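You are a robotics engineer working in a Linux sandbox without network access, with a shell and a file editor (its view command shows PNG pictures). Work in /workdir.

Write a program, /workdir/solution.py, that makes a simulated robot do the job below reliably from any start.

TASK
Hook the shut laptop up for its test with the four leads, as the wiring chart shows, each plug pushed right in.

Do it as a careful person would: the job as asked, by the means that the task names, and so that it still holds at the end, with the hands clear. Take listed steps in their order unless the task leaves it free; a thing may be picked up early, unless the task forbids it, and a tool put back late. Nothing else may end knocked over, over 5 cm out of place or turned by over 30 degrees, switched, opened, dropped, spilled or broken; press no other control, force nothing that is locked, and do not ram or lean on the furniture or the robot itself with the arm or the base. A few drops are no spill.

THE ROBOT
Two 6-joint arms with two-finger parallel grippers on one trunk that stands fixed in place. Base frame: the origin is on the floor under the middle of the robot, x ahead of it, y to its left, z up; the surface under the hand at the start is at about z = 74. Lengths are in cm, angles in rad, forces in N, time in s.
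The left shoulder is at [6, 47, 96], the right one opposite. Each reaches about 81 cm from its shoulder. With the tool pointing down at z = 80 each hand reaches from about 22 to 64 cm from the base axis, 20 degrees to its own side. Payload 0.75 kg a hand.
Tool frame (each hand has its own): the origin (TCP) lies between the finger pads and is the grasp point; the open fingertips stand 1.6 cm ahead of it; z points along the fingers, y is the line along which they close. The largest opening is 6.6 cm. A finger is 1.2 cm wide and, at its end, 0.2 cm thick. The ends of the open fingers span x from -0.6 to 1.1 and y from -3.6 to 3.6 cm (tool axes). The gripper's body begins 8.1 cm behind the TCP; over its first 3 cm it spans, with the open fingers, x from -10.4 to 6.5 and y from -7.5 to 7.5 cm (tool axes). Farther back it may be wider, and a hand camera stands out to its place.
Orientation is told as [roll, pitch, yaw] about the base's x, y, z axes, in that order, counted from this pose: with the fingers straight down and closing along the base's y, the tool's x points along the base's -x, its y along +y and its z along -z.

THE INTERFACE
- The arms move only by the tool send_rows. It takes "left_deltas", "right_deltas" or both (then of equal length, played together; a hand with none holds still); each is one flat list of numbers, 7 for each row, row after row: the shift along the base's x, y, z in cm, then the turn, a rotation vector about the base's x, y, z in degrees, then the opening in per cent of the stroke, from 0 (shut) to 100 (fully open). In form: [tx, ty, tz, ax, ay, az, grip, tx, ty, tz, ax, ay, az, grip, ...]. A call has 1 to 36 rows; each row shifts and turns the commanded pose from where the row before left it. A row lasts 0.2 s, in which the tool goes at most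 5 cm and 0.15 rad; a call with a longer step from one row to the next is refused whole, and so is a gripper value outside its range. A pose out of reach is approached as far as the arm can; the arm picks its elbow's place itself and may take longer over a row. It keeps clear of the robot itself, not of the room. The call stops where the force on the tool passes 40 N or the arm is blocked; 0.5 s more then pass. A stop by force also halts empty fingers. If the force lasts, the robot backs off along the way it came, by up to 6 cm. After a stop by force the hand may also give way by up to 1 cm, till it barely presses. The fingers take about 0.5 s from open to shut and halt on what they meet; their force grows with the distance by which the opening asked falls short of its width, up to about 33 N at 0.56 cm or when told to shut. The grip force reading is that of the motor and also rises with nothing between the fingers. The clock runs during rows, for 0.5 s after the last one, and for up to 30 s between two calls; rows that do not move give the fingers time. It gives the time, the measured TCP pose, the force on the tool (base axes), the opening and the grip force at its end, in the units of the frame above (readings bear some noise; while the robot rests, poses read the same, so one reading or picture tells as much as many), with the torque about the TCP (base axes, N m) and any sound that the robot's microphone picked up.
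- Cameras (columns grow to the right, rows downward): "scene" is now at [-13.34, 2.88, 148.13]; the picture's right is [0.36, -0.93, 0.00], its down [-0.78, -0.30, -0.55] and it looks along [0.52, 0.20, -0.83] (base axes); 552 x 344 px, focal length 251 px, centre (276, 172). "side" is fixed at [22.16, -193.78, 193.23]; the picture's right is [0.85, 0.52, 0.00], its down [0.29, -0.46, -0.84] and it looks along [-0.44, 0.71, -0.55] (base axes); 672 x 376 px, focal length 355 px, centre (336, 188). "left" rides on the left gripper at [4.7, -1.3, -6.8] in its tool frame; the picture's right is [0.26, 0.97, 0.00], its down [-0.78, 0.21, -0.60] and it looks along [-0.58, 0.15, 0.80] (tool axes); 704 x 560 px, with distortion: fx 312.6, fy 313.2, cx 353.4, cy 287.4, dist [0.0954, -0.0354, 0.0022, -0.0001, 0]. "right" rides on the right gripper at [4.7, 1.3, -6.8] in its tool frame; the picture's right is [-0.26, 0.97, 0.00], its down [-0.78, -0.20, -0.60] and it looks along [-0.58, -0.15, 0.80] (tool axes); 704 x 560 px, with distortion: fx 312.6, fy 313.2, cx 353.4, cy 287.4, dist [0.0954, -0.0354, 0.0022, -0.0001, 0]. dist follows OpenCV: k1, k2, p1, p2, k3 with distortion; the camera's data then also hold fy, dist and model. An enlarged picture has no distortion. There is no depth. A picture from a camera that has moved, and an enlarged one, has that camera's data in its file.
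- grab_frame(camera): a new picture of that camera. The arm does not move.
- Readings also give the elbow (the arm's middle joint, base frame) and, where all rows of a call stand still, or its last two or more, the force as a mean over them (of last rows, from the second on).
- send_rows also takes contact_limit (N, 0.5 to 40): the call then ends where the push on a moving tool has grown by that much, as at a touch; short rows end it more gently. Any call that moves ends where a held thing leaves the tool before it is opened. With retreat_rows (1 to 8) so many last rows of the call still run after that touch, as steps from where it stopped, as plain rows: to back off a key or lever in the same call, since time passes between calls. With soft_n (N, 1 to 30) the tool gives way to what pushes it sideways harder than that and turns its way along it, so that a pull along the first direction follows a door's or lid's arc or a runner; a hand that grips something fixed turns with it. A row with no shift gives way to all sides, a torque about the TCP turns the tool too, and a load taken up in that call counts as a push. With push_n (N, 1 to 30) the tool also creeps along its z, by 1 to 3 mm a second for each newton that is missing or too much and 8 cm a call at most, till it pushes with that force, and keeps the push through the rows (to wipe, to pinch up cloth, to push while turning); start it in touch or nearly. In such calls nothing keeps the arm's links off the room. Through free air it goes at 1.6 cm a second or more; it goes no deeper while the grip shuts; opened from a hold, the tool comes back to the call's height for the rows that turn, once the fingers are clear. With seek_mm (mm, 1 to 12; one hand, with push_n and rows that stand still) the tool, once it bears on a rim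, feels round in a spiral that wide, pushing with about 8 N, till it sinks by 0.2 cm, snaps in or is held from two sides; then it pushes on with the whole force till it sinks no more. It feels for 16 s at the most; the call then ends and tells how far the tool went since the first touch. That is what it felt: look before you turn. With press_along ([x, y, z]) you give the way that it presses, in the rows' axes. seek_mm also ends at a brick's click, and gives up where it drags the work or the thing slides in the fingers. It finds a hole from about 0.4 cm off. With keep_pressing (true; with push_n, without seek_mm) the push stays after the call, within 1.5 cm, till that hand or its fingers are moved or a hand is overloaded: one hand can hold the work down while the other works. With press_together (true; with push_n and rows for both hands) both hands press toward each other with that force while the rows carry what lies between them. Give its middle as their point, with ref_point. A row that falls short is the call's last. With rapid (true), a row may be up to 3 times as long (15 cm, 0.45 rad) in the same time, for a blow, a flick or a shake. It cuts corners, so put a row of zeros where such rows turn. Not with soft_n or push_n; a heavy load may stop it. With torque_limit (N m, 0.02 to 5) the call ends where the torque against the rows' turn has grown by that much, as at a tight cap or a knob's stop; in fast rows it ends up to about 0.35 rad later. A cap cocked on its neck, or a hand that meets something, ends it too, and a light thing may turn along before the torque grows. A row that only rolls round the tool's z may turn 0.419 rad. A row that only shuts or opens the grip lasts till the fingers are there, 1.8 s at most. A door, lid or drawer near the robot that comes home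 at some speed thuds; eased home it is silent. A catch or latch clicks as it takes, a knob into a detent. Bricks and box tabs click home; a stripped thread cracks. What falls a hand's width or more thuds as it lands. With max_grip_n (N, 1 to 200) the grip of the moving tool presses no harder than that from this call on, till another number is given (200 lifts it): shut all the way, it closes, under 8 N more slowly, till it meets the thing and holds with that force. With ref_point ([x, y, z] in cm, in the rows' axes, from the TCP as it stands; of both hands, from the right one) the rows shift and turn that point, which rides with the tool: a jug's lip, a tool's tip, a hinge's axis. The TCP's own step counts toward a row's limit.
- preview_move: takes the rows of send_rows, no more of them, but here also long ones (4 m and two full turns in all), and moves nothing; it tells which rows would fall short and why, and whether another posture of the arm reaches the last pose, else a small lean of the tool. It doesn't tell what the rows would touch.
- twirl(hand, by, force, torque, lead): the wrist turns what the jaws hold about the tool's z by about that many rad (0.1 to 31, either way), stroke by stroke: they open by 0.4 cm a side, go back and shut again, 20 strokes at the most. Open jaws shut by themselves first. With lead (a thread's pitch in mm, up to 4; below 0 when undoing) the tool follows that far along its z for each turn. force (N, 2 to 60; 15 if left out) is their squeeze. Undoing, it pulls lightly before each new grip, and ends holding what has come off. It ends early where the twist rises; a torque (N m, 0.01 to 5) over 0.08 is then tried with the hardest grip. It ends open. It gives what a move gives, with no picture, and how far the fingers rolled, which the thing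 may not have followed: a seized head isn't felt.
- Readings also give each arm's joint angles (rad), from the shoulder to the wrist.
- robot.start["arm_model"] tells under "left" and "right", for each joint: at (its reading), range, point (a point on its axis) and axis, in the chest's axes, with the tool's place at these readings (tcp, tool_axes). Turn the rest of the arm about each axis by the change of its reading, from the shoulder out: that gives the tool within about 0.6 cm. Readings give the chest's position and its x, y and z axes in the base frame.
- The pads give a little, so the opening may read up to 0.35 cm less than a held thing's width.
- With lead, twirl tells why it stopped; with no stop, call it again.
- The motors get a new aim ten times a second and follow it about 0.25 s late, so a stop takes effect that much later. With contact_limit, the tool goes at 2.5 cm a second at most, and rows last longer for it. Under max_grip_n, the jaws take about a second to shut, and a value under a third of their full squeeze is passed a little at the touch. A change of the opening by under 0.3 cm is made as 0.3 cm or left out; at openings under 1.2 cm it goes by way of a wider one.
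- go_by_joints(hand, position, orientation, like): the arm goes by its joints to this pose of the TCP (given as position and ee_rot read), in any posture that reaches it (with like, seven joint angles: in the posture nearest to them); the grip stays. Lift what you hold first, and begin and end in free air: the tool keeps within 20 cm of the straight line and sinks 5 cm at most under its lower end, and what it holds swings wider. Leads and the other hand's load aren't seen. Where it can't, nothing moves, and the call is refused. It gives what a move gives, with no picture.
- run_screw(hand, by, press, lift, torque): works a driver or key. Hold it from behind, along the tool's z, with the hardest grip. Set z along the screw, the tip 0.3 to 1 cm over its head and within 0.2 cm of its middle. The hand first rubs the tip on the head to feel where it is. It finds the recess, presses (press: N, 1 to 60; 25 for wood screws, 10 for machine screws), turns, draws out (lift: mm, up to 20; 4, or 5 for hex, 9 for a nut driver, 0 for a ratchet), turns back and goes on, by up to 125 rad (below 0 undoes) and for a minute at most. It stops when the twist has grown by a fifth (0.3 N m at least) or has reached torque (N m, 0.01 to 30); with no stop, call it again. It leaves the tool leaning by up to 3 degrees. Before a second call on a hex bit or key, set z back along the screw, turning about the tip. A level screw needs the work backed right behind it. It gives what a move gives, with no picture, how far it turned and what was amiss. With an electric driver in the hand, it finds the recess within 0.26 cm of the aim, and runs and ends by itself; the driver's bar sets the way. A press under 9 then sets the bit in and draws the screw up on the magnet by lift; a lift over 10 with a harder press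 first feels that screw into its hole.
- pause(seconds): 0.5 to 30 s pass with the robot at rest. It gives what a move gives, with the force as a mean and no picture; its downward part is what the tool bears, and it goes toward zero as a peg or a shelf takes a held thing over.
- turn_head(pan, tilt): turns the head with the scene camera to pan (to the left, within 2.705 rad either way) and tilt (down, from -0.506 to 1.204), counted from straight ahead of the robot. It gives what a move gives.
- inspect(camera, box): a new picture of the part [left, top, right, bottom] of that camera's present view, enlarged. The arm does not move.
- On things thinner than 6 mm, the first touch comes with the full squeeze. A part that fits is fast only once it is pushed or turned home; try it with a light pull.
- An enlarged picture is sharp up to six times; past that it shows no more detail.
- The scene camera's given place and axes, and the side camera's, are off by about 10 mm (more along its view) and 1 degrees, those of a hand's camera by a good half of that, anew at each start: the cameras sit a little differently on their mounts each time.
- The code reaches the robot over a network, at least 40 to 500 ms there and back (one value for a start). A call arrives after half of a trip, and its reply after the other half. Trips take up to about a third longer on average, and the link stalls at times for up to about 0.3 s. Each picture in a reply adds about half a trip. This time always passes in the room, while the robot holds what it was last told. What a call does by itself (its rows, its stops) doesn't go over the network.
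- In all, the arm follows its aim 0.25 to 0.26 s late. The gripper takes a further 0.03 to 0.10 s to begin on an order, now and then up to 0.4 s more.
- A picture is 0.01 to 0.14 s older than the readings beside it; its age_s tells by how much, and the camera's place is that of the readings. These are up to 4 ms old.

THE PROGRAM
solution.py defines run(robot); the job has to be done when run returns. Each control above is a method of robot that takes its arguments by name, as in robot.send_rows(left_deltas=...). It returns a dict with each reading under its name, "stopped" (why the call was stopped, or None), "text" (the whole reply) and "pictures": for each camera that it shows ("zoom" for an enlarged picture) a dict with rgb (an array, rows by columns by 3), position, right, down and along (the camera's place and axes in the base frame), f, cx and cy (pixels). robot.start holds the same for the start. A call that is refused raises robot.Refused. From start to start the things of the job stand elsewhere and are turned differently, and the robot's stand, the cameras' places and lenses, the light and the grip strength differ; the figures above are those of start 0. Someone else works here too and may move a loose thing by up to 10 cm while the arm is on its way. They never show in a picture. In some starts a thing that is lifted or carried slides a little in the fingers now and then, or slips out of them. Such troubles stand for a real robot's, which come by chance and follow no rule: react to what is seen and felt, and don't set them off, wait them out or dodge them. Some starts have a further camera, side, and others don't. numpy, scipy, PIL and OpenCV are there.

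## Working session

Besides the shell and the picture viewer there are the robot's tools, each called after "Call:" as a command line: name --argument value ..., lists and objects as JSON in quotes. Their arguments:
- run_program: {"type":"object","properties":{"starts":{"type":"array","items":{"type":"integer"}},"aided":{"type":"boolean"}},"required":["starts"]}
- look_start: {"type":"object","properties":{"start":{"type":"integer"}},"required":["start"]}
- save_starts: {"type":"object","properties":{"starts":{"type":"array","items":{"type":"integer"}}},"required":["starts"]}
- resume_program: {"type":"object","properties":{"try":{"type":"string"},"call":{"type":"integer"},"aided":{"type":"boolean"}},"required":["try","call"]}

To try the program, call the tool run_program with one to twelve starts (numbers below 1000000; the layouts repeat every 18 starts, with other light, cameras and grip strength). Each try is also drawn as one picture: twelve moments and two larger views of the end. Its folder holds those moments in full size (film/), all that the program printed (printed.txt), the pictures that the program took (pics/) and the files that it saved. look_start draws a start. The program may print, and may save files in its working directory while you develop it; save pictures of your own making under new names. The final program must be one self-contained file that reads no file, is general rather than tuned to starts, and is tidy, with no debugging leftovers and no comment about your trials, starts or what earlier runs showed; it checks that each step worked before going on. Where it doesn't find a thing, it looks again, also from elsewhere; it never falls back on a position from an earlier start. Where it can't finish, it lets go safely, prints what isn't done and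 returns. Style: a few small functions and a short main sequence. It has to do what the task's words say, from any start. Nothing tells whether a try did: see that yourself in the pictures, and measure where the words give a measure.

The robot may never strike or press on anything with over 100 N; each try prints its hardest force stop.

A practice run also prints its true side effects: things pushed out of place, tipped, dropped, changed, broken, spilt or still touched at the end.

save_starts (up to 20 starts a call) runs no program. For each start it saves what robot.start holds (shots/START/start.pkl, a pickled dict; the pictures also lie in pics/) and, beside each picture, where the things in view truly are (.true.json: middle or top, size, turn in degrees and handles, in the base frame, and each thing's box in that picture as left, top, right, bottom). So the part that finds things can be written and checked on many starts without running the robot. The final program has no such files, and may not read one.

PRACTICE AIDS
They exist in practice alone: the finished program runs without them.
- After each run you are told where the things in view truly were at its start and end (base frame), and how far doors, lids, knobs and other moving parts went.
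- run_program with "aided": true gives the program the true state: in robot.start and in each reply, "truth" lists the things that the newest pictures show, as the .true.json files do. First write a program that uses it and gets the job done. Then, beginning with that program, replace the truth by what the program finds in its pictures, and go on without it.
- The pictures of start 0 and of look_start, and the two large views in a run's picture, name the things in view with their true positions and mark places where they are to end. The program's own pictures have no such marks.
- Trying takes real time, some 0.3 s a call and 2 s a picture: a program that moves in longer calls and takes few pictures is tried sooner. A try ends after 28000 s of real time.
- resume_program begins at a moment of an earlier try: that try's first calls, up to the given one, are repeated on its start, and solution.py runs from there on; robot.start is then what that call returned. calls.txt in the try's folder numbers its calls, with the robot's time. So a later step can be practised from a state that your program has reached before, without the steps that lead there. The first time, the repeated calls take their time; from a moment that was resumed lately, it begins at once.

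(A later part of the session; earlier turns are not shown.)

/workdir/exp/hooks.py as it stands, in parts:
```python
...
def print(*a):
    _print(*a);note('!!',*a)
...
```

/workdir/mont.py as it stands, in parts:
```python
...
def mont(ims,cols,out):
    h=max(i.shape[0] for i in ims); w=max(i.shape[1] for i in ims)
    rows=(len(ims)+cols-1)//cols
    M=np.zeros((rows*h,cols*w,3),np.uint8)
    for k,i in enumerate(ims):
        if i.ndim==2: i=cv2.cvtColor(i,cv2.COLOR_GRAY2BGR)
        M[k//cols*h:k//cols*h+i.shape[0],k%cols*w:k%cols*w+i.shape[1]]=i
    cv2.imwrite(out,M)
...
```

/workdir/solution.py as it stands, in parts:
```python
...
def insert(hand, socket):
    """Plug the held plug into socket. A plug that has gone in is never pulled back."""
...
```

Call:
run_program --starts '[120,121,122,123,124,125,208,314,417,522,637,747]' --aided false

```text
start 120: the program ran to its end; ended at 557 s after 559 calls; force stops 0; side effects: none; picture: runs/034_start120/film.png
truly, at the start (base frame, cm): black power lead middle [39.1, 18.8, 75.1]; black power plug middle [41.5, 4.1, 75.4], turned 179.0 degrees; black power plug middle [36.5, 4.1, 75.4], turned 179.0 degrees; yellow network lead middle [48.6, 20.5, 75.1]; yellow network plug middle [50.9, 7.3, 75.4], turned 179.0 degrees; yellow network plug middle [45.9, 7.4, 75.4], turned 179.0 degrees; blue data lead middle [48.0, -45.3, 75.0]; blue data plug middle [50.6, -32.4, 75.3], turned -1.0 degrees; blue data plug middle [45.6, -32.3, 75.3], turned -1.0 degrees; red video lead middle [38.6, -43.5, 75.0]; red video plug middle [41.2, -28.8, 75.3], turned -1.0 degrees; red video plug middle [36.2, -28.8, 75.3], turned -1.0 degrees; shut laptop middle [56.1, -12.5, 78.7], turned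 -91.0 degrees; beige work board middle [50.1, -12.4, 76.0], turned -91.0 degrees; network switch middle [61.1, 10.1, 77.7], turned -91.0 degrees
truly, at the end (base frame, cm): black power lead middle [37.5, 11.0, 75.9]; black power plug middle [54.8, 21.6, 78.6], turned -89.0 degrees; black power plug middle [45.3, -4.3, 78.1], turned -92.0 degrees; yellow network lead middle [38.8, 3.2, 76.3]; yellow network plug middle [54.9, 10.1, 78.3], turned -90.0 degrees; yellow network plug middle [45.5, -9.7, 78.1], turned -91.0 degrees; blue data lead middle [38.4, -27.0, 76.4]; blue data plug middle [54.4, -32.7, 78.3], turned -90.0 degrees; blue data plug middle [45.2, -15.1, 78.2], turned -90.0 degrees; red video lead middle [37.8, -37.6, 76.0]; red video plug middle [54.2, -51.3, 78.3], turned -91.0 degrees; red video plug middle [45.2, -20.5, 78.1], turned -90.0 degrees
All eight plugs are home.

start 121: the program ran to its end; ended at 644 s after 612 calls; force stops 0; side effects: none; picture: runs/034_start121/film.png
truly, at the start (base frame, cm): black power lead middle [39.2, 33.6, 75.1]; black power plug middle [41.7, 18.8, 75.4], turned -180.0 degrees; black power plug middle [36.7, 18.8, 75.4], turned -180.0 degrees; yellow network lead middle [48.5, 35.3, 75.1]; yellow network plug middle [51.1, 22.2, 75.4], turned -180.0 degrees; yellow network plug middle [46.1, 22.2, 75.4], turned -180.0 degrees; blue data lead middle [48.9, -30.4, 75.0]; blue data plug middle [51.3, -17.5, 75.3], turned 0.0 degrees; blue data plug middle [46.3, -17.5, 75.3], turned 0.0 degrees; red video lead middle [39.5, -28.7, 75.0]; red video plug middle [41.9, -14.0, 75.3], turned 0.0 degrees; red video plug middle [36.9, -14.1, 75.3], turned 0.0 degrees; shut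 laptop middle [56.5, 2.5, 78.7], turned -90.0 degrees; beige work board middle [50.5, 2.5, 76.0], turned -90.0 degrees; network switch middle [61.2, 25.1, 77.7], turned -90.0 degrees; drive dock middle [61.4, -20.1, 80.7], turned -90.0 degrees
truly, at the end (base frame, cm): black power lead middle [37.7, 25.8, 75.9]; black power plug middle [54.9, 36.6, 78.6], turned -89.0 degrees; black power plug middle [45.7, 10.6, 78.1], turned -91.0 degrees; yellow network lead middle [39.1, 18.0, 76.2]; yellow network plug middle [55.2, 25.1, 78.3], turned -89.0 degrees; yellow network plug middle [45.9, 5.2, 78.1], turned -92.0 degrees; blue data lead middle [39.2, -12.3, 76.3]; blue data plug middle [55.2, -17.7, 78.3], turned -90.0 degrees; blue data plug middle [45.8, -0.3, 78.2], turned -89.0 degrees; red video lead middle [38.6, -22.9, 76.0]; red video plug middle [55.2, -36.4, 78.3], turned -91.0 degrees; red video plug middle [45.8, -5.7, 78.1], turned -88.0 degrees
All eight plugs are home.

start 122: the program ran to its end; ended at 629 s after 589 calls; force stops 0; side effects: none; picture: runs/034_start122/film.png
truly, at the start (base frame, cm): black power lead middle [43.3, 27.9, 75.1]; black power plug middle [45.7, 13.2, 75.4], turned 180.0 degrees; black power plug middle [40.7, 13.2, 75.4], turned 180.0 degrees; yellow network lead middle [52.7, 29.6, 75.1]; yellow network plug middle [55.1, 16.4, 75.4], turned 180.0 degrees; yellow network plug middle [50.1, 16.5, 75.4], turned 180.0 degrees; blue data lead middle [52.3, -36.2, 75.0]; blue data plug middle [54.9, -23.3, 75.3], turned 0.0 degrees; blue data plug middle [49.9, -23.2, 75.3], turned 0.0 degrees; red video lead middle [42.9, -34.4, 75.0]; red video plug middle [45.5, -19.7, 75.3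], turned 0.0 degrees; red video plug middle [40.5, -19.7, 75.3], turned 0.0 degrees; beige work board middle [54.3, -3.3, 76.0], turned -90.0 degrees; shut laptop middle [60.3, -3.3, 78.7], turned -90.0 degrees; network switch middle [65.2, 19.2, 77.7], turned -90.0 degrees; drive dock middle [65.0, -26.0, 80.7], turned -90.0 degrees
truly, at the end (base frame, cm): black power lead middle [41.7, 20.1, 75.9]; black power plug middle [59.1, 30.7, 78.6], turned -90.0 degrees; black power plug middle [49.6, 4.8, 78.1], turned -91.0 degrees; yellow network lead middle [43.1, 12.3, 76.2]; yellow network plug middle [59.2, 19.2, 78.3], turned -90.0 degrees; yellow network plug middle [49.7, -0.6, 78.1], turned -92.0 degrees; blue data lead middle [42.8, -18.0, 76.3]; blue data plug middle [58.7, -23.6, 78.3], turned -90.0 degrees; blue data plug middle [49.5, -6.1, 78.2], turned -89.0 degrees; red video lead middle [42.1, -28.5, 76.0]; red video plug middle [58.6, -42.2, 78.3], turned -91.0 degrees; red video plug middle [49.5, -11.5, 78.1], turned -89.0 degrees
All eight plugs are home.

start 123: the program ran to its end; ended at 753 s after 582 calls; force stops 0; side effects: none; picture: runs/034_start123/film.png
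truly, at the start (base frame, cm): black power lead middle [29.0, 27.1, 75.1]; black power plug middle [31.6, 12.4, 75.4], turned -180.0 degrees; black power plug middle [26.6, 12.3, 75.4], turned -180.0 degrees; yellow network lead middle [38.4, 28.9, 75.1]; yellow network plug middle [41.0, 15.7, 75.4], turned -180.0 degrees; yellow network plug middle [36.0, 15.7, 75.4], turned -180.0 degrees; blue data lead middle [38.8, -36.9, 75.0]; blue data plug middle [41.3, -24.0, 75.3], turned 0.0 degrees; blue data plug middle [36.3, -24.0, 75.3], turned 0.0 degrees; red video lead middle [29.4, -35.2, 75.0]; red video plug middle [31.8, -20.5, 75.3], turned 0.0 degrees; red video plug middle [26.8, -20.5, 75.3], turned 0.0 degrees; shut laptop middle [46.4, -4.0, 78.7], turned -90.0 degrees; beige work board middle [40.4, -4.0, 76.0], turned -90.0 degrees; drive dock middle [51.4, -26.5, 80.7], turned -90.0 degrees; network switch middle [51.1, 18.7, 77.7], turned -90.0 degrees
truly, at the end (base frame, cm): black power lead middle [27.6, 19.2, 75.9]; black power plug middle [44.9, 30.1, 78.6], turned -89.0 degrees; black power plug middle [35.7, 4.1, 78.1], turned -90.0 degrees; yellow network lead middle [29.1, 11.4, 76.3]; yellow network plug middle [45.1, 18.6, 78.3], turned -89.0 degrees; yellow network plug middle [35.9, -1.3, 78.1], turned -91.0 degrees; blue data lead middle [29.2, -18.8, 76.4]; blue data plug middle [45.2, -24.2, 78.3], turned -90.0 degrees; blue data plug middle [35.8, -6.8, 78.2], turned -89.0 degrees; red video lead middle [28.6, -29.4, 76.0]; red video plug middle [45.3, -42.8, 78.3], turned -90.0 degrees; red video plug middle [35.8, -12.2, 78.1], turned -88.0 degrees; test monitor middle [51.8, -40.4, 82.1], turned -90.0 degrees
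All eight plugs are home.

start 124: the program ran to its end; ended at 766 s after 602 calls; force stops 0; side effects: none; picture: runs/034_start124/film.png
truly, at the start (base frame, cm): black power lead middle [34.6, 21.2, 75.1]; black power plug middle [37.1, 6.4, 75.4], turned -180.0 degrees; black power plug middle [32.1, 6.4, 75.4], turned -180.0 degrees; yellow network lead middle [44.0, 22.9, 75.1]; yellow network plug middle [46.5, 9.8, 75.4], turned -180.0 degrees; yellow network plug middle [41.5, 9.8, 75.4], turned -180.0 degrees; blue data lead middle [44.0, -42.9, 75.0]; blue data plug middle [46.5, -29.9, 75.3], turned 0.0 degrees; blue data plug middle [41.5, -29.9, 75.3], turned 0.0 degrees; red video lead middle [34.6, -41.1, 75.0]; red video plug middle [37.1, -26.4, 75.3], turned 0.0 degrees; red video plug middle [32.1, -26.4, 75.3], turned 0.0 degrees; shut laptop middle [51.8, -10.0, 78.7], turned -90.0 degrees; network switch middle [56.6, 12.6, 77.7], turned -90.0 degrees; beige work board middle [45.8, -10.0, 76.0], turned -90.0 degrees; power unit middle [56.6, 26.5, 78.1], turned -90.0 degrees
truly, at the end (base frame, cm): black power lead middle [33.2, 13.4, 76.0]; black power plug middle [50.5, 24.1, 78.6], turned -90.0 degrees; black power plug middle [41.2, -1.8, 78.1], turned -91.0 degrees; yellow network lead middle [34.5, 5.4, 76.3]; yellow network plug middle [50.6, 12.6, 78.3], turned -89.0 degrees; yellow network plug middle [41.3, -7.3, 78.1], turned -91.0 degrees; blue data lead middle [34.5, -24.7, 76.3]; blue data plug middle [50.5, -30.2, 78.3], turned -90.0 degrees; blue data plug middle [41.2, -12.7, 78.2], turned -90.0 degrees; red video lead middle [33.9, -35.3, 76.0]; red video plug middle [50.4, -48.8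, 78.3], turned -91.0 degrees; red video plug middle [41.1, -18.1, 78.1], turned -89.0 degrees; test monitor middle [56.9, -46.5, 82.1], turned -90.0 degrees
All eight plugs are home.

start 125: the program ran to its end; ended at 595 s after 613 calls; force stops 0; side effects: none; picture: runs/034_start125/film.png
truly, at the start (base frame, cm): black power lead middle [34.6, 21.2, 75.1]; black power plug middle [37.1, 6.4, 75.4], turned -180.0 degrees; black power plug middle [32.1, 6.4, 75.4], turned 180.0 degrees; yellow network lead middle [44.0, 22.9, 75.1]; yellow network plug middle [46.5, 9.8, 75.4], turned 180.0 degrees; yellow network plug middle [41.5, 9.8, 75.4], turned -180.0 degrees; blue data lead middle [44.0, -42.9, 75.0]; blue data plug middle [46.5, -30.0, 75.3], turned 0.0 degrees; blue data plug middle [41.5, -30.0, 75.3], turned 0.0 degrees; red video lead middle [34.6, -41.2, 75.0]; red video plug middle [37.1, -26.5, 75.3], turned 0.0 degrees; red video plug middle [32.1, -26.5, 75.3], turned 0.0 degrees; drive dock middle [56.6, -32.6, 80.7], turned -90.0 degrees; shut laptop middle [51.8, -10.0, 78.7], turned -90.0 degrees; beige work board middle [45.8, -10.0, 76.0], turned -90.0 degrees; network switch middle [56.6, 12.6, 77.7], turned -90.0 degrees
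truly, at the end (base frame, cm): black power lead middle [33.0, 13.4, 75.9]; black power plug middle [41.0, -1.8, 78.1], turned -92.0 degrees; yellow network lead middle [34.3, 5.4, 76.2]; yellow network plug middle [50.4, 12.6, 78.3], turned -89.0 degrees; yellow network plug middle [41.2, -7.2, 78.1], turned -91.0 degrees; blue data lead middle [34.3, -24.7, 76.3]; blue data plug middle [50.3, -30.2, 78.3], turned -90.0 degrees; blue data plug middle [41.0, -12.7, 78.1], turned -90.0 degrees; red video lead middle [33.7, -35.2, 76.0]; red video plug middle [50.3, -48.8, 78.3], turned -91.0 degrees; red video plug middle [41.0, -18.1, 78.1], turned -89.0 degrees; test monitor middle [56.7, -46.5, 82.1], turned -90.0 degrees
All eight plugs are home.

start 208: the program ran to its end; ended at 928 s after 580 calls; force stops 0; side effects: none; picture: runs/034_start208/film.png
truly, at the start (base frame, cm): black power lead middle [44.0, 26.0, 75.1]; black power plug middle [46.6, 11.3, 75.4], turned -180.0 degrees; black power plug middle [41.6, 11.2, 75.4], turned -180.0 degrees; yellow network lead middle [53.4, 27.8, 75.1]; yellow network plug middle [56.0, 14.7, 75.4], turned -180.0 degrees; yellow network plug middle [51.0, 14.6, 75.4], turned -180.0 degrees; blue data lead middle [53.8, -38.0, 75.0]; blue data plug middle [56.2, -25.0, 75.3], turned 0.0 degrees; blue data plug middle [51.2, -25.1, 75.3], turned 0.0 degrees; red video lead middle [44.4, -36.3, 75.0]; red video plug middle [46.8, -21.6, 75.3], turned 0.0 degrees; red video plug middle [41.8, -21.6, 75.3], turned 0.0 degrees; beige work board middle [55.4, -5.1, 76.0], turned -90.0 degrees; shut laptop middle [61.4, -5.1, 78.7], turned -90.0 degrees; network switch middle [66.0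, 17.6, 77.7], turned -90.0 degrees; drive dock middle [66.4, -27.6, 80.7], turned -90.0 degrees
truly, at the end (base frame, cm): black power lead middle [42.5, 18.1, 75.9]; black power plug middle [50.7, 3.0, 78.1], turned -91.0 degrees; yellow network lead middle [44.0, 10.3, 76.2]; yellow network plug middle [60.0, 17.5, 78.3], turned -89.0 degrees; yellow network plug middle [50.9, -2.4, 78.1], turned -91.0 degrees; blue data lead middle [44.1, -19.9, 76.3]; blue data plug middle [60.1, -25.3, 78.3], turned -90.0 degrees; blue data plug middle [50.7, -7.9, 78.2], turned -88.0 degrees; red video lead middle [43.6, -30.5, 76.0]; red video plug middle [60.3, -43.9, 78.3], turned -91.0 degrees; red video plug middle [50.8, -13.3, 78.1], turned -88.0 degrees
All eight plugs are home.

start 314: the program ran to its end; ended at 836 s after 679 calls; force stops 0; side effects: none; picture: runs/034_start314/film.png
truly, at the start (base frame, cm): black power lead middle [42.9, 20.0, 75.1]; black power plug middle [45.6, 5.3, 75.4], turned -179.0 degrees; black power plug middle [40.6, 5.2, 75.4], turned -179.0 degrees; yellow network lead middle [52.3, 21.8, 75.1]; yellow network plug middle [54.9, 8.7, 75.4], turned -179.0 degrees; yellow network plug middle [49.9, 8.7, 75.4], turned -179.0 degrees; blue data lead middle [53.1, -43.9, 75.0]; blue data plug middle [55.5, -31.0, 75.3], turned 1.0 degrees; blue data plug middle [50.5, -31.0, 75.3], turned 1.0 degrees; red video lead middle [43.7, -42.3, 75.0]; red video plug middle [46.0, -27.6, 75.3], turned 1.0 degrees; red video plug middle [41.0, -27.6, 75.3], turned 1.0 degrees; drive dock middle [65.6, -33.5, 80.7], turned -89.0 degrees; test monitor middle [65.8, -47.4, 82.1], turned -89.0 degrees;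 shut laptop middle [60.5, -10.9, 78.7], turned -89.0 degrees; beige work board middle [54.5, -11.0, 76.0], turned -89.0 degrees
truly, at the end (base frame, cm): black power lead middle [41.6, 12.1, 75.9]; black power plug middle [49.7, -3.0, 78.1], turned -90.0 degrees; yellow network lead middle [43.0, 4.4, 76.2]; yellow network plug middle [59.0, 11.7, 78.3], turned -88.0 degrees; yellow network plug middle [50.0, -8.4, 78.1], turned -91.0 degrees; blue data lead middle [43.3, -25.9, 76.3]; blue data plug middle [59.4, -31.1, 78.3], turned -90.0 degrees; blue data plug middle [49.8, -13.8, 78.1], turned -88.0 degrees; red video lead middle [42.9, -36.5, 76.0]; red video plug middle [59.6, -49.8, 78.3], turned -90.0 degrees; red video plug middle [49.9, -19.2, 78.1], turned -88.0 degrees
All eight plugs are home.

start 417: the program ran to its end; ended at 674 s after 688 calls; force stops 0; side effects: none; picture: runs/034_start417/film.png
truly, at the start (base frame, cm): black power lead middle [38.5, 44.0, 75.1]; black power plug middle [40.9, 29.3, 75.4], turned 180.0 degrees; black power plug middle [35.9, 29.3, 75.4], turned 180.0 degrees; yellow network lead middle [48.0, 45.7, 75.1]; yellow network plug middle [50.4, 32.5, 75.4], turned 180.0 degrees; yellow network plug middle [45.4, 32.6, 75.4], turned 180.0 degrees; blue data lead middle [47.5, -20.1, 75.0]; blue data plug middle [50.1, -7.2, 75.3], turned 0.0 degrees; blue data plug middle [45.1, -7.1, 75.3], turned 0.0 degrees; red video lead middle [38.1, -18.3, 75.0]; red video plug middle [40.7, -3.6, 75.3], turned 0.0 degrees; red video plug middle [35.7, -3.6, 75.3], turned 0.0 degrees; shut laptop middle [55.5, 12.8, 78.7], turned -90.0 degrees; beige work board middle [49.5, 12.8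, 76.0], turned -90.0 degrees; drive dock middle [60.2, -9.9, 80.7], turned -90.0 degrees; network switch middle [60.5, 35.3, 77.7], turned -90.0 degrees
truly, at the end (base frame, cm): black power lead middle [37.0, 36.1, 75.9]; black power plug middle [54.3, 46.8, 78.6], turned -89.0 degrees; black power plug middle [44.9, 20.9, 78.1], turned -90.0 degrees; yellow network lead middle [38.4, 28.3, 76.3]; yellow network plug middle [54.5, 35.3, 78.3], turned -90.0 degrees; yellow network plug middle [45.0, 15.5, 78.1], turned -91.0 degrees; blue data lead middle [38.0, -1.8, 76.3]; blue data plug middle [54.0, -7.4, 78.3], turned -91.0 degrees; blue data plug middle [44.8, 10.1, 78.1], turned -90.0 degrees; red video lead middle [37.3, -12.4, 76.0]; red video plug middle [53.9, -26.1, 78.3], turned -91.0 degrees; red video plug middle [44.7, 4.7, 78.1], turned -88.0 degrees
All eight plugs are home.

start 522: the program ran to its end; ended at 738 s after 578 calls; force stops 0; side effects: none; picture: runs/034_start522/film.png
truly, at the start (base frame, cm): black power lead middle [29.6, 41.2, 75.1]; black power plug middle [32.1, 26.4, 75.4], turned -180.0 degrees; black power plug middle [27.1, 26.4, 75.4], turned -180.0 degrees; yellow network lead middle [39.0, 42.9, 75.1]; yellow network plug middle [41.5, 29.8, 75.4], turned -180.0 degrees; yellow network plug middle [36.5, 29.8, 75.4], turned -180.0 degrees; blue data lead middle [39.0, -22.9, 75.0]; blue data plug middle [41.5, -9.9, 75.3], turned 0.0 degrees; blue data plug middle [36.5, -9.9, 75.3], turned 0.0 degrees; red video lead middle [29.6, -21.1, 75.0]; red video plug middle [32.1, -6.4, 75.3], turned 0.0 degrees; red video plug middle [27.1, -6.4, 75.3], turned 0.0 degrees; shut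 laptop middle [46.8, 10.0, 78.7], turned -90.0 degrees; drive dock middle [51.6, -12.6, 80.7], turned -90.0 degrees; beige work board middle [40.8, 10.0, 76.0], turned -90.0 degrees; network switch middle [51.6, 32.6, 77.7], turned -90.0 degrees
truly, at the end (base frame, cm): black power lead middle [28.1, 33.3, 76.0]; black power plug middle [45.4, 44.1, 78.6], turned -90.0 degrees; black power plug middle [36.1, 18.1, 78.1], turned -91.0 degrees; yellow network lead middle [29.5, 25.5, 76.3]; yellow network plug middle [45.6, 32.6, 78.3], turned -89.0 degrees; yellow network plug middle [36.3, 12.7, 78.1], turned -91.0 degrees; blue data lead middle [29.4, -4.8, 76.3]; blue data plug middle [45.4, -10.2, 78.3], turned -90.0 degrees; blue data plug middle [36.1, 7.2, 78.1], turned -88.0 degrees; red video lead middle [28.8, -15.4, 76.0]; red video plug middle [45.4, -28.8, 78.3], turned -91.0 degrees; red video plug middle [36.1, 1.8, 78.1], turned -88.0 degrees; power unit middle [51.8, 46.5, 78.1], turned -90.0 degrees
All eight plugs are home.

start 637: the program ran to its end; ended at 576 s after 540 calls; force stops 0; side effects: none; picture: runs/034_start637/film.png
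truly, at the start (base frame, cm): black power lead middle [34.0, 38.4, 75.1]; black power plug middle [36.5, 23.7, 75.4], turned 180.0 degrees; black power plug middle [31.5, 23.7, 75.4], turned 180.0 degrees; yellow network lead middle [43.4, 40.1, 75.1]; yellow network plug middle [45.9, 26.9, 75.4], turned 180.0 degrees; yellow network plug middle [40.9, 27.0, 75.4], turned 180.0 degrees; blue data lead middle [43.1, -25.7, 75.0]; blue data plug middle [45.6, -12.8, 75.3], turned 0.0 degrees; blue data plug middle [40.6, -12.7, 75.3], turned 0.0 degrees; red video lead middle [33.7, -23.9, 75.0]; red video plug middle [36.3, -9.2, 75.3], turned 0.0 degrees; red video plug middle [31.3, -9.2, 75.3], turned 0.0 degrees; drive dock middle [55.7, -15.5, 80.7], turned -90.0 degrees; shut laptop middle [51.1, 7.2, 78.7], turned -90.0 degrees; beige work board middle [45.1, 7.2, 76.0], turned -90.0 degrees; test monitor middle [55.6, -29.4, 82.1], turned -90.0 degrees
truly, at the end (base frame, cm): black power lead middle [32.5, 30.6, 76.0]; black power plug middle [49.8, 41.3, 78.6], turned -90.0 degrees; black power plug middle [40.4, 15.3, 78.1], turned -91.0 degrees; yellow network lead middle [33.8, 22.7, 76.3]; yellow network plug middle [49.9, 29.8, 78.3], turned -89.0 degrees; yellow network plug middle [40.5, 10.0, 78.1], turned -91.0 degrees; blue data lead middle [33.5, -7.3, 76.3]; blue data plug middle [49.4, -12.9, 78.3], turned -92.0 degrees; blue data plug middle [40.3, 4.5, 78.2], turned -90.0 degrees; red video lead middle [32.9, -18.0, 76.0]; red video plug middle [49.4, -31.7, 78.3], turned -91.0 degrees; red video plug middle [40.3, -0.9, 78.1], turned -89.0 degrees; power unit middle [56.3, 43.7, 78.1], turned -90.0 degrees
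All eight plugs are home.

start 747: the program ran to its end; ended at 741 s after 599 calls; force stops 0; side effects: none; picture: runs/034_start747/film.png
truly, at the start (base frame, cm): black power lead middle [34.2, 42.2, 75.1]; black power plug middle [36.7, 27.5, 75.4], turned -180.0 degrees; black power plug middle [31.7, 27.4, 75.4], turned -180.0 degrees; yellow network lead middle [43.6, 43.9, 75.1]; yellow network plug middle [46.1, 30.8, 75.4], turned -180.0 degrees; yellow network plug middle [41.1, 30.8, 75.4], turned -180.0 degrees; blue data lead middle [43.7, -21.9, 75.0]; blue data plug middle [46.1, -8.9, 75.3], turned 0.0 degrees; blue data plug middle [41.1, -8.9, 75.3], turned 0.0 degrees; red video lead middle [34.3, -20.1, 75.0]; red video plug middle [36.7, -5.4, 75.3], turned 0.0 degrees; red video plug middle [31.7, -5.4, 75.3], turned 0.0 degrees; network switch middle [56.2, 33.7, 77.7], turned -90.0 degrees; power unit middle [56.1, 47.6, 78.1], turned -90.0 degrees; drive dock middle [56.3, -11.5, 80.7], turned -90.0 degrees; shut laptop middle [51.4, 11.0, 78.7], turned -90.0 degrees
truly, at the end (base frame, cm): black power lead middle [32.7, 34.3, 76.0]; black power plug middle [40.7, 19.1, 78.1], turned -91.0 degrees; yellow network lead middle [34.1, 26.5, 76.3]; yellow network plug middle [50.1, 33.6, 78.3], turned -89.0 degrees; yellow network plug middle [40.9, 13.7, 78.1], turned -91.0 degrees; blue data lead middle [34.0, -3.7, 76.4]; blue data plug middle [50.0, -9.2, 78.3], turned -90.0 degrees; blue data plug middle [40.7, 8.3, 78.2], turned -90.0 degrees; red video lead middle [33.4, -14.3, 76.0]; red video plug middle [50.0, -27.8, 78.3], turned -91.0 degrees; red video plug middle [40.7, 2.8, 78.1], turned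 -89.0 degrees; power unit middle [56.4, 47.6, 78.1], turned -90.0 degrees
All eight plugs are home.
```

```bash
cd /workdir; md5sum solution.py final_A.py runs/034_start120/solution.py; ls runs/034_start120; ls runs/034_start120/pics | tail -6; ls runs/034_start120/film | tail -5; for d in runs/034_start*; do echo -n "$d: "; cat $d/printed.txt | tr '\n' '|'; echo " goes+checks: $(grep -c turn_head $d/calls.txt)"; done; tail -12 runs/034_start120/calls.txt | tr '\n' ';'
```

```text
8419500187522798727368966b85f441  solution.py
8419500187522798727368966b85f441  final_A.py
8419500187522798727368966b85f441  runs/034_start120/solution.py
calls.txt
film
film.png
pics
printed.txt
solution.py
599_zoom.json
599_zoom.png
600_zoom.json
600_zoom.png
601_zoom.json
601_zoom.png
07_297s.png
08_382s.png
09_480s.png
10_522s.png
11_557s.png
runs/034_start120: All eight plugs are home.| goes+checks: 11
runs/034_start121: All eight plugs are home.| goes+checks: 10
runs/034_start122: All eight plugs are home.| goes+checks: 10
runs/034_start123: All eight plugs are home.| goes+checks: 10
runs/034_start124: All eight plugs are home.| goes+checks: 11
runs/034_start125: All eight plugs are home.| goes+checks: 11
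runs/034_start208: All eight plugs are home.| goes+checks: 11
runs/034_start314: All eight plugs are home.| goes+checks: 12
runs/034_start417: All eight plugs are home.| goes+checks: 14
runs/034_start522: All eight plugs are home.| goes+checks: 10
runs/034_start637: All eight plugs are home.| goes+checks: 10
runs/034_start747: All eight plugs are home.| goes+checks: 11
548 545.9 s inspect;549 550.2 s send_rows;550 551.2 s turn_head;551 551.3 s grab_frame;552 552.4 s inspect;553 553.1 s inspect;554 553.8 s inspect;555 554.4 s inspect;556 555.0 s inspect;557 555.7 s inspect;558 556.3 s inspect;559 557.0 s inspect;
```

```bash
cd /workdir && md5sum solution.py final_A.py && ls runs | tail -20 && ls runs/034_start125 runs/034_start125/film && ls runs/034_start125/pics | tail -30 && cat mont.py
```

```text
8419500187522798727368966b85f441  solution.py
8419500187522798727368966b85f441  final_A.py
032_start118
032_start119
033_start118
033_start26
033_start28
033_start39
033_start48
033_start50
034_start120
034_start121
034_start122
034_start123
034_start124
034_start125
034_start208
034_start314
034_start417
034_start522
034_start637
034_start747
runs/034_start125:
calls.txt
film
film.png
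pics
printed.txt
solution.py

runs/034_start125/film:
00_0s.png
01_37s.png
02_61s.png
03_94s.png
04_137s.png
05_190s.png
06_236s.png
07_305s.png
08_404s.png
09_507s.png
10_538s.png
11_595s.png
637_right.json
637_right.png
638_zoom.json
638_zoom.png
640_right.json
640_right.png
641_zoom.json
641_zoom.png
643_right.json
643_right.png
644_zoom.json
644_zoom.png
647_scene.json
647_scene.png
648_zoom.json
648_zoom.png
649_zoom.json
649_zoom.png
650_zoom.json
650_zoom.png
651_zoom.json
651_zoom.png
652_zoom.json
652_zoom.png
653_zoom.json
653_zoom.png
654_zoom.json
654_zoom.png
655_zoom.json
655_zoom.png
import sys,cv2,numpy as np
def mont(ims,cols,out):
    h=max(i.shape[0] for i in ims); w=max(i.shape[1] for i in ims)
    rows=(len(ims)+cols-1)//cols
    M=np.zeros((rows*h,cols*w,3),np.uint8)
    for k,i in enumerate(ims):
        if i.ndim==2: i=cv2.cvtColor(i,cv2.COLOR_GRAY2BGR)
        M[k//cols*h:k//cols*h+i.shape[0],k%cols*w:k%cols*w+i.shape[1]]=i
    cv2.imwrite(out,M)
if __name__=='__main__':
    out=sys.argv[1]; cols=int(sys.argv[2]); sc=float(sys.argv[3])
    ims=[]
    for f in sys.argv[4:]:
        i=cv2.imread(f); i=cv2.resize(i,None,fx=sc,fy=sc,interpolation=cv2.INTER_AREA if sc<1 else cv2.INTER_CUBIC)
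        cv2.putText(i,f[-28:],(3,12),0,0.4,(0,255,255),1); ims.append(i)
    mont(ims,cols,out)
```

View /workdir/runs/034_start125/film.png

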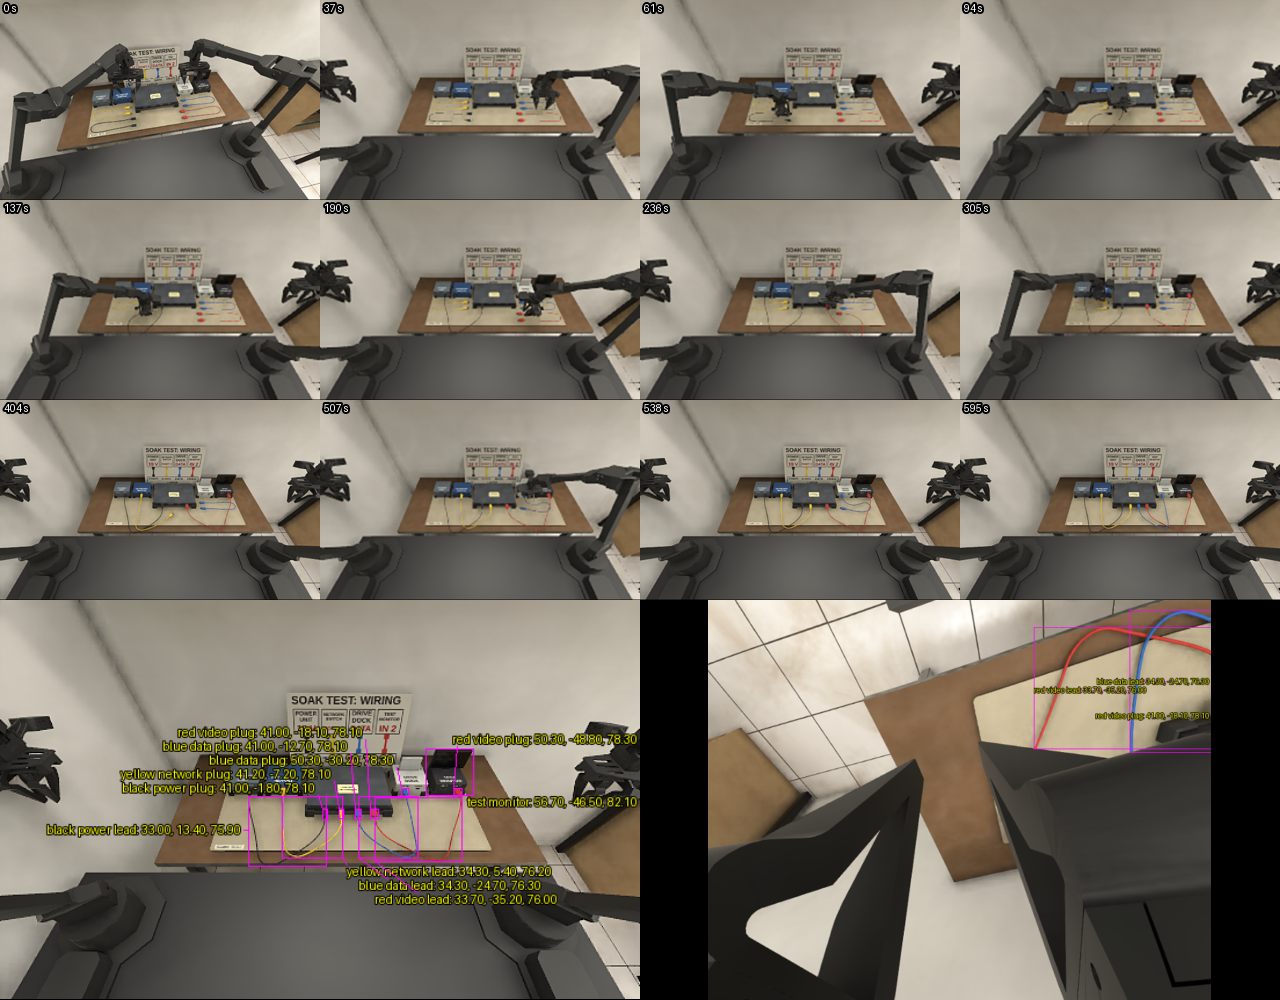

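```bash
cd /workdir && for s in 120 121 122 123 124 125 208 314 417 522 637 747; do echo == $s; cat runs/034_start$s/printed.txt | head -20; cmp runs/034_start$s/solution.py solution.py; done; python3 - <<'E'
import glob,cv2,numpy as np,sys
sys.path.insert(0,'/workdir')
from mont import mont
for name,starts in (('a',[120,121,122,123,124,125]),('b',[208,314,417,522,637,747])):
    ims=[]
    for s in starts:
        fs=sorted(glob.glob(f'/workdir/runs/034_start{s}/pics/*_zoom.png'),key=lambda f:int(f.split('/')[-1].split('_')[0]))[-8:]
        for f in fs:
            i=cv2.imread(f); 
            if f==fs[0]: print(s,i.shape)
            i=cv2.resize(i,(240,240),interpolation=cv2.INTER_AREA)
            cv2.putText(i,f'{s} '+f.split('/')[-1][:3],(3,14),0,0.5,(0,255,255),1); ims.append(i)
    mont(ims,8,f'/workdir/v/fin_{name}.png')
E
```

```text
== 120
All eight plugs are home.
== 121
All eight plugs are home.
== 122
All eight plugs are home.
== 123
All eight plugs are home.
== 124
All eight plugs are home.
== 125
All eight plugs are home.
== 208
All eight plugs are home.
== 314
All eight plugs are home.
== 417
All eight plugs are home.
== 522
All eight plugs are home.
== 637
All eight plugs are home.
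== 747
All eight plugs are home.
120 (344, 552, 3)
121 (344, 552, 3)
122 (344, 552, 3)
123 (344, 552, 3)
124 (344, 552, 3)
125 (344, 552, 3)
208 (344, 552, 3)
314 (344, 552, 3)
417 (344, 552, 3)
522 (344, 552, 3)
637 (344, 552, 3)
747 (344, 552, 3)
```

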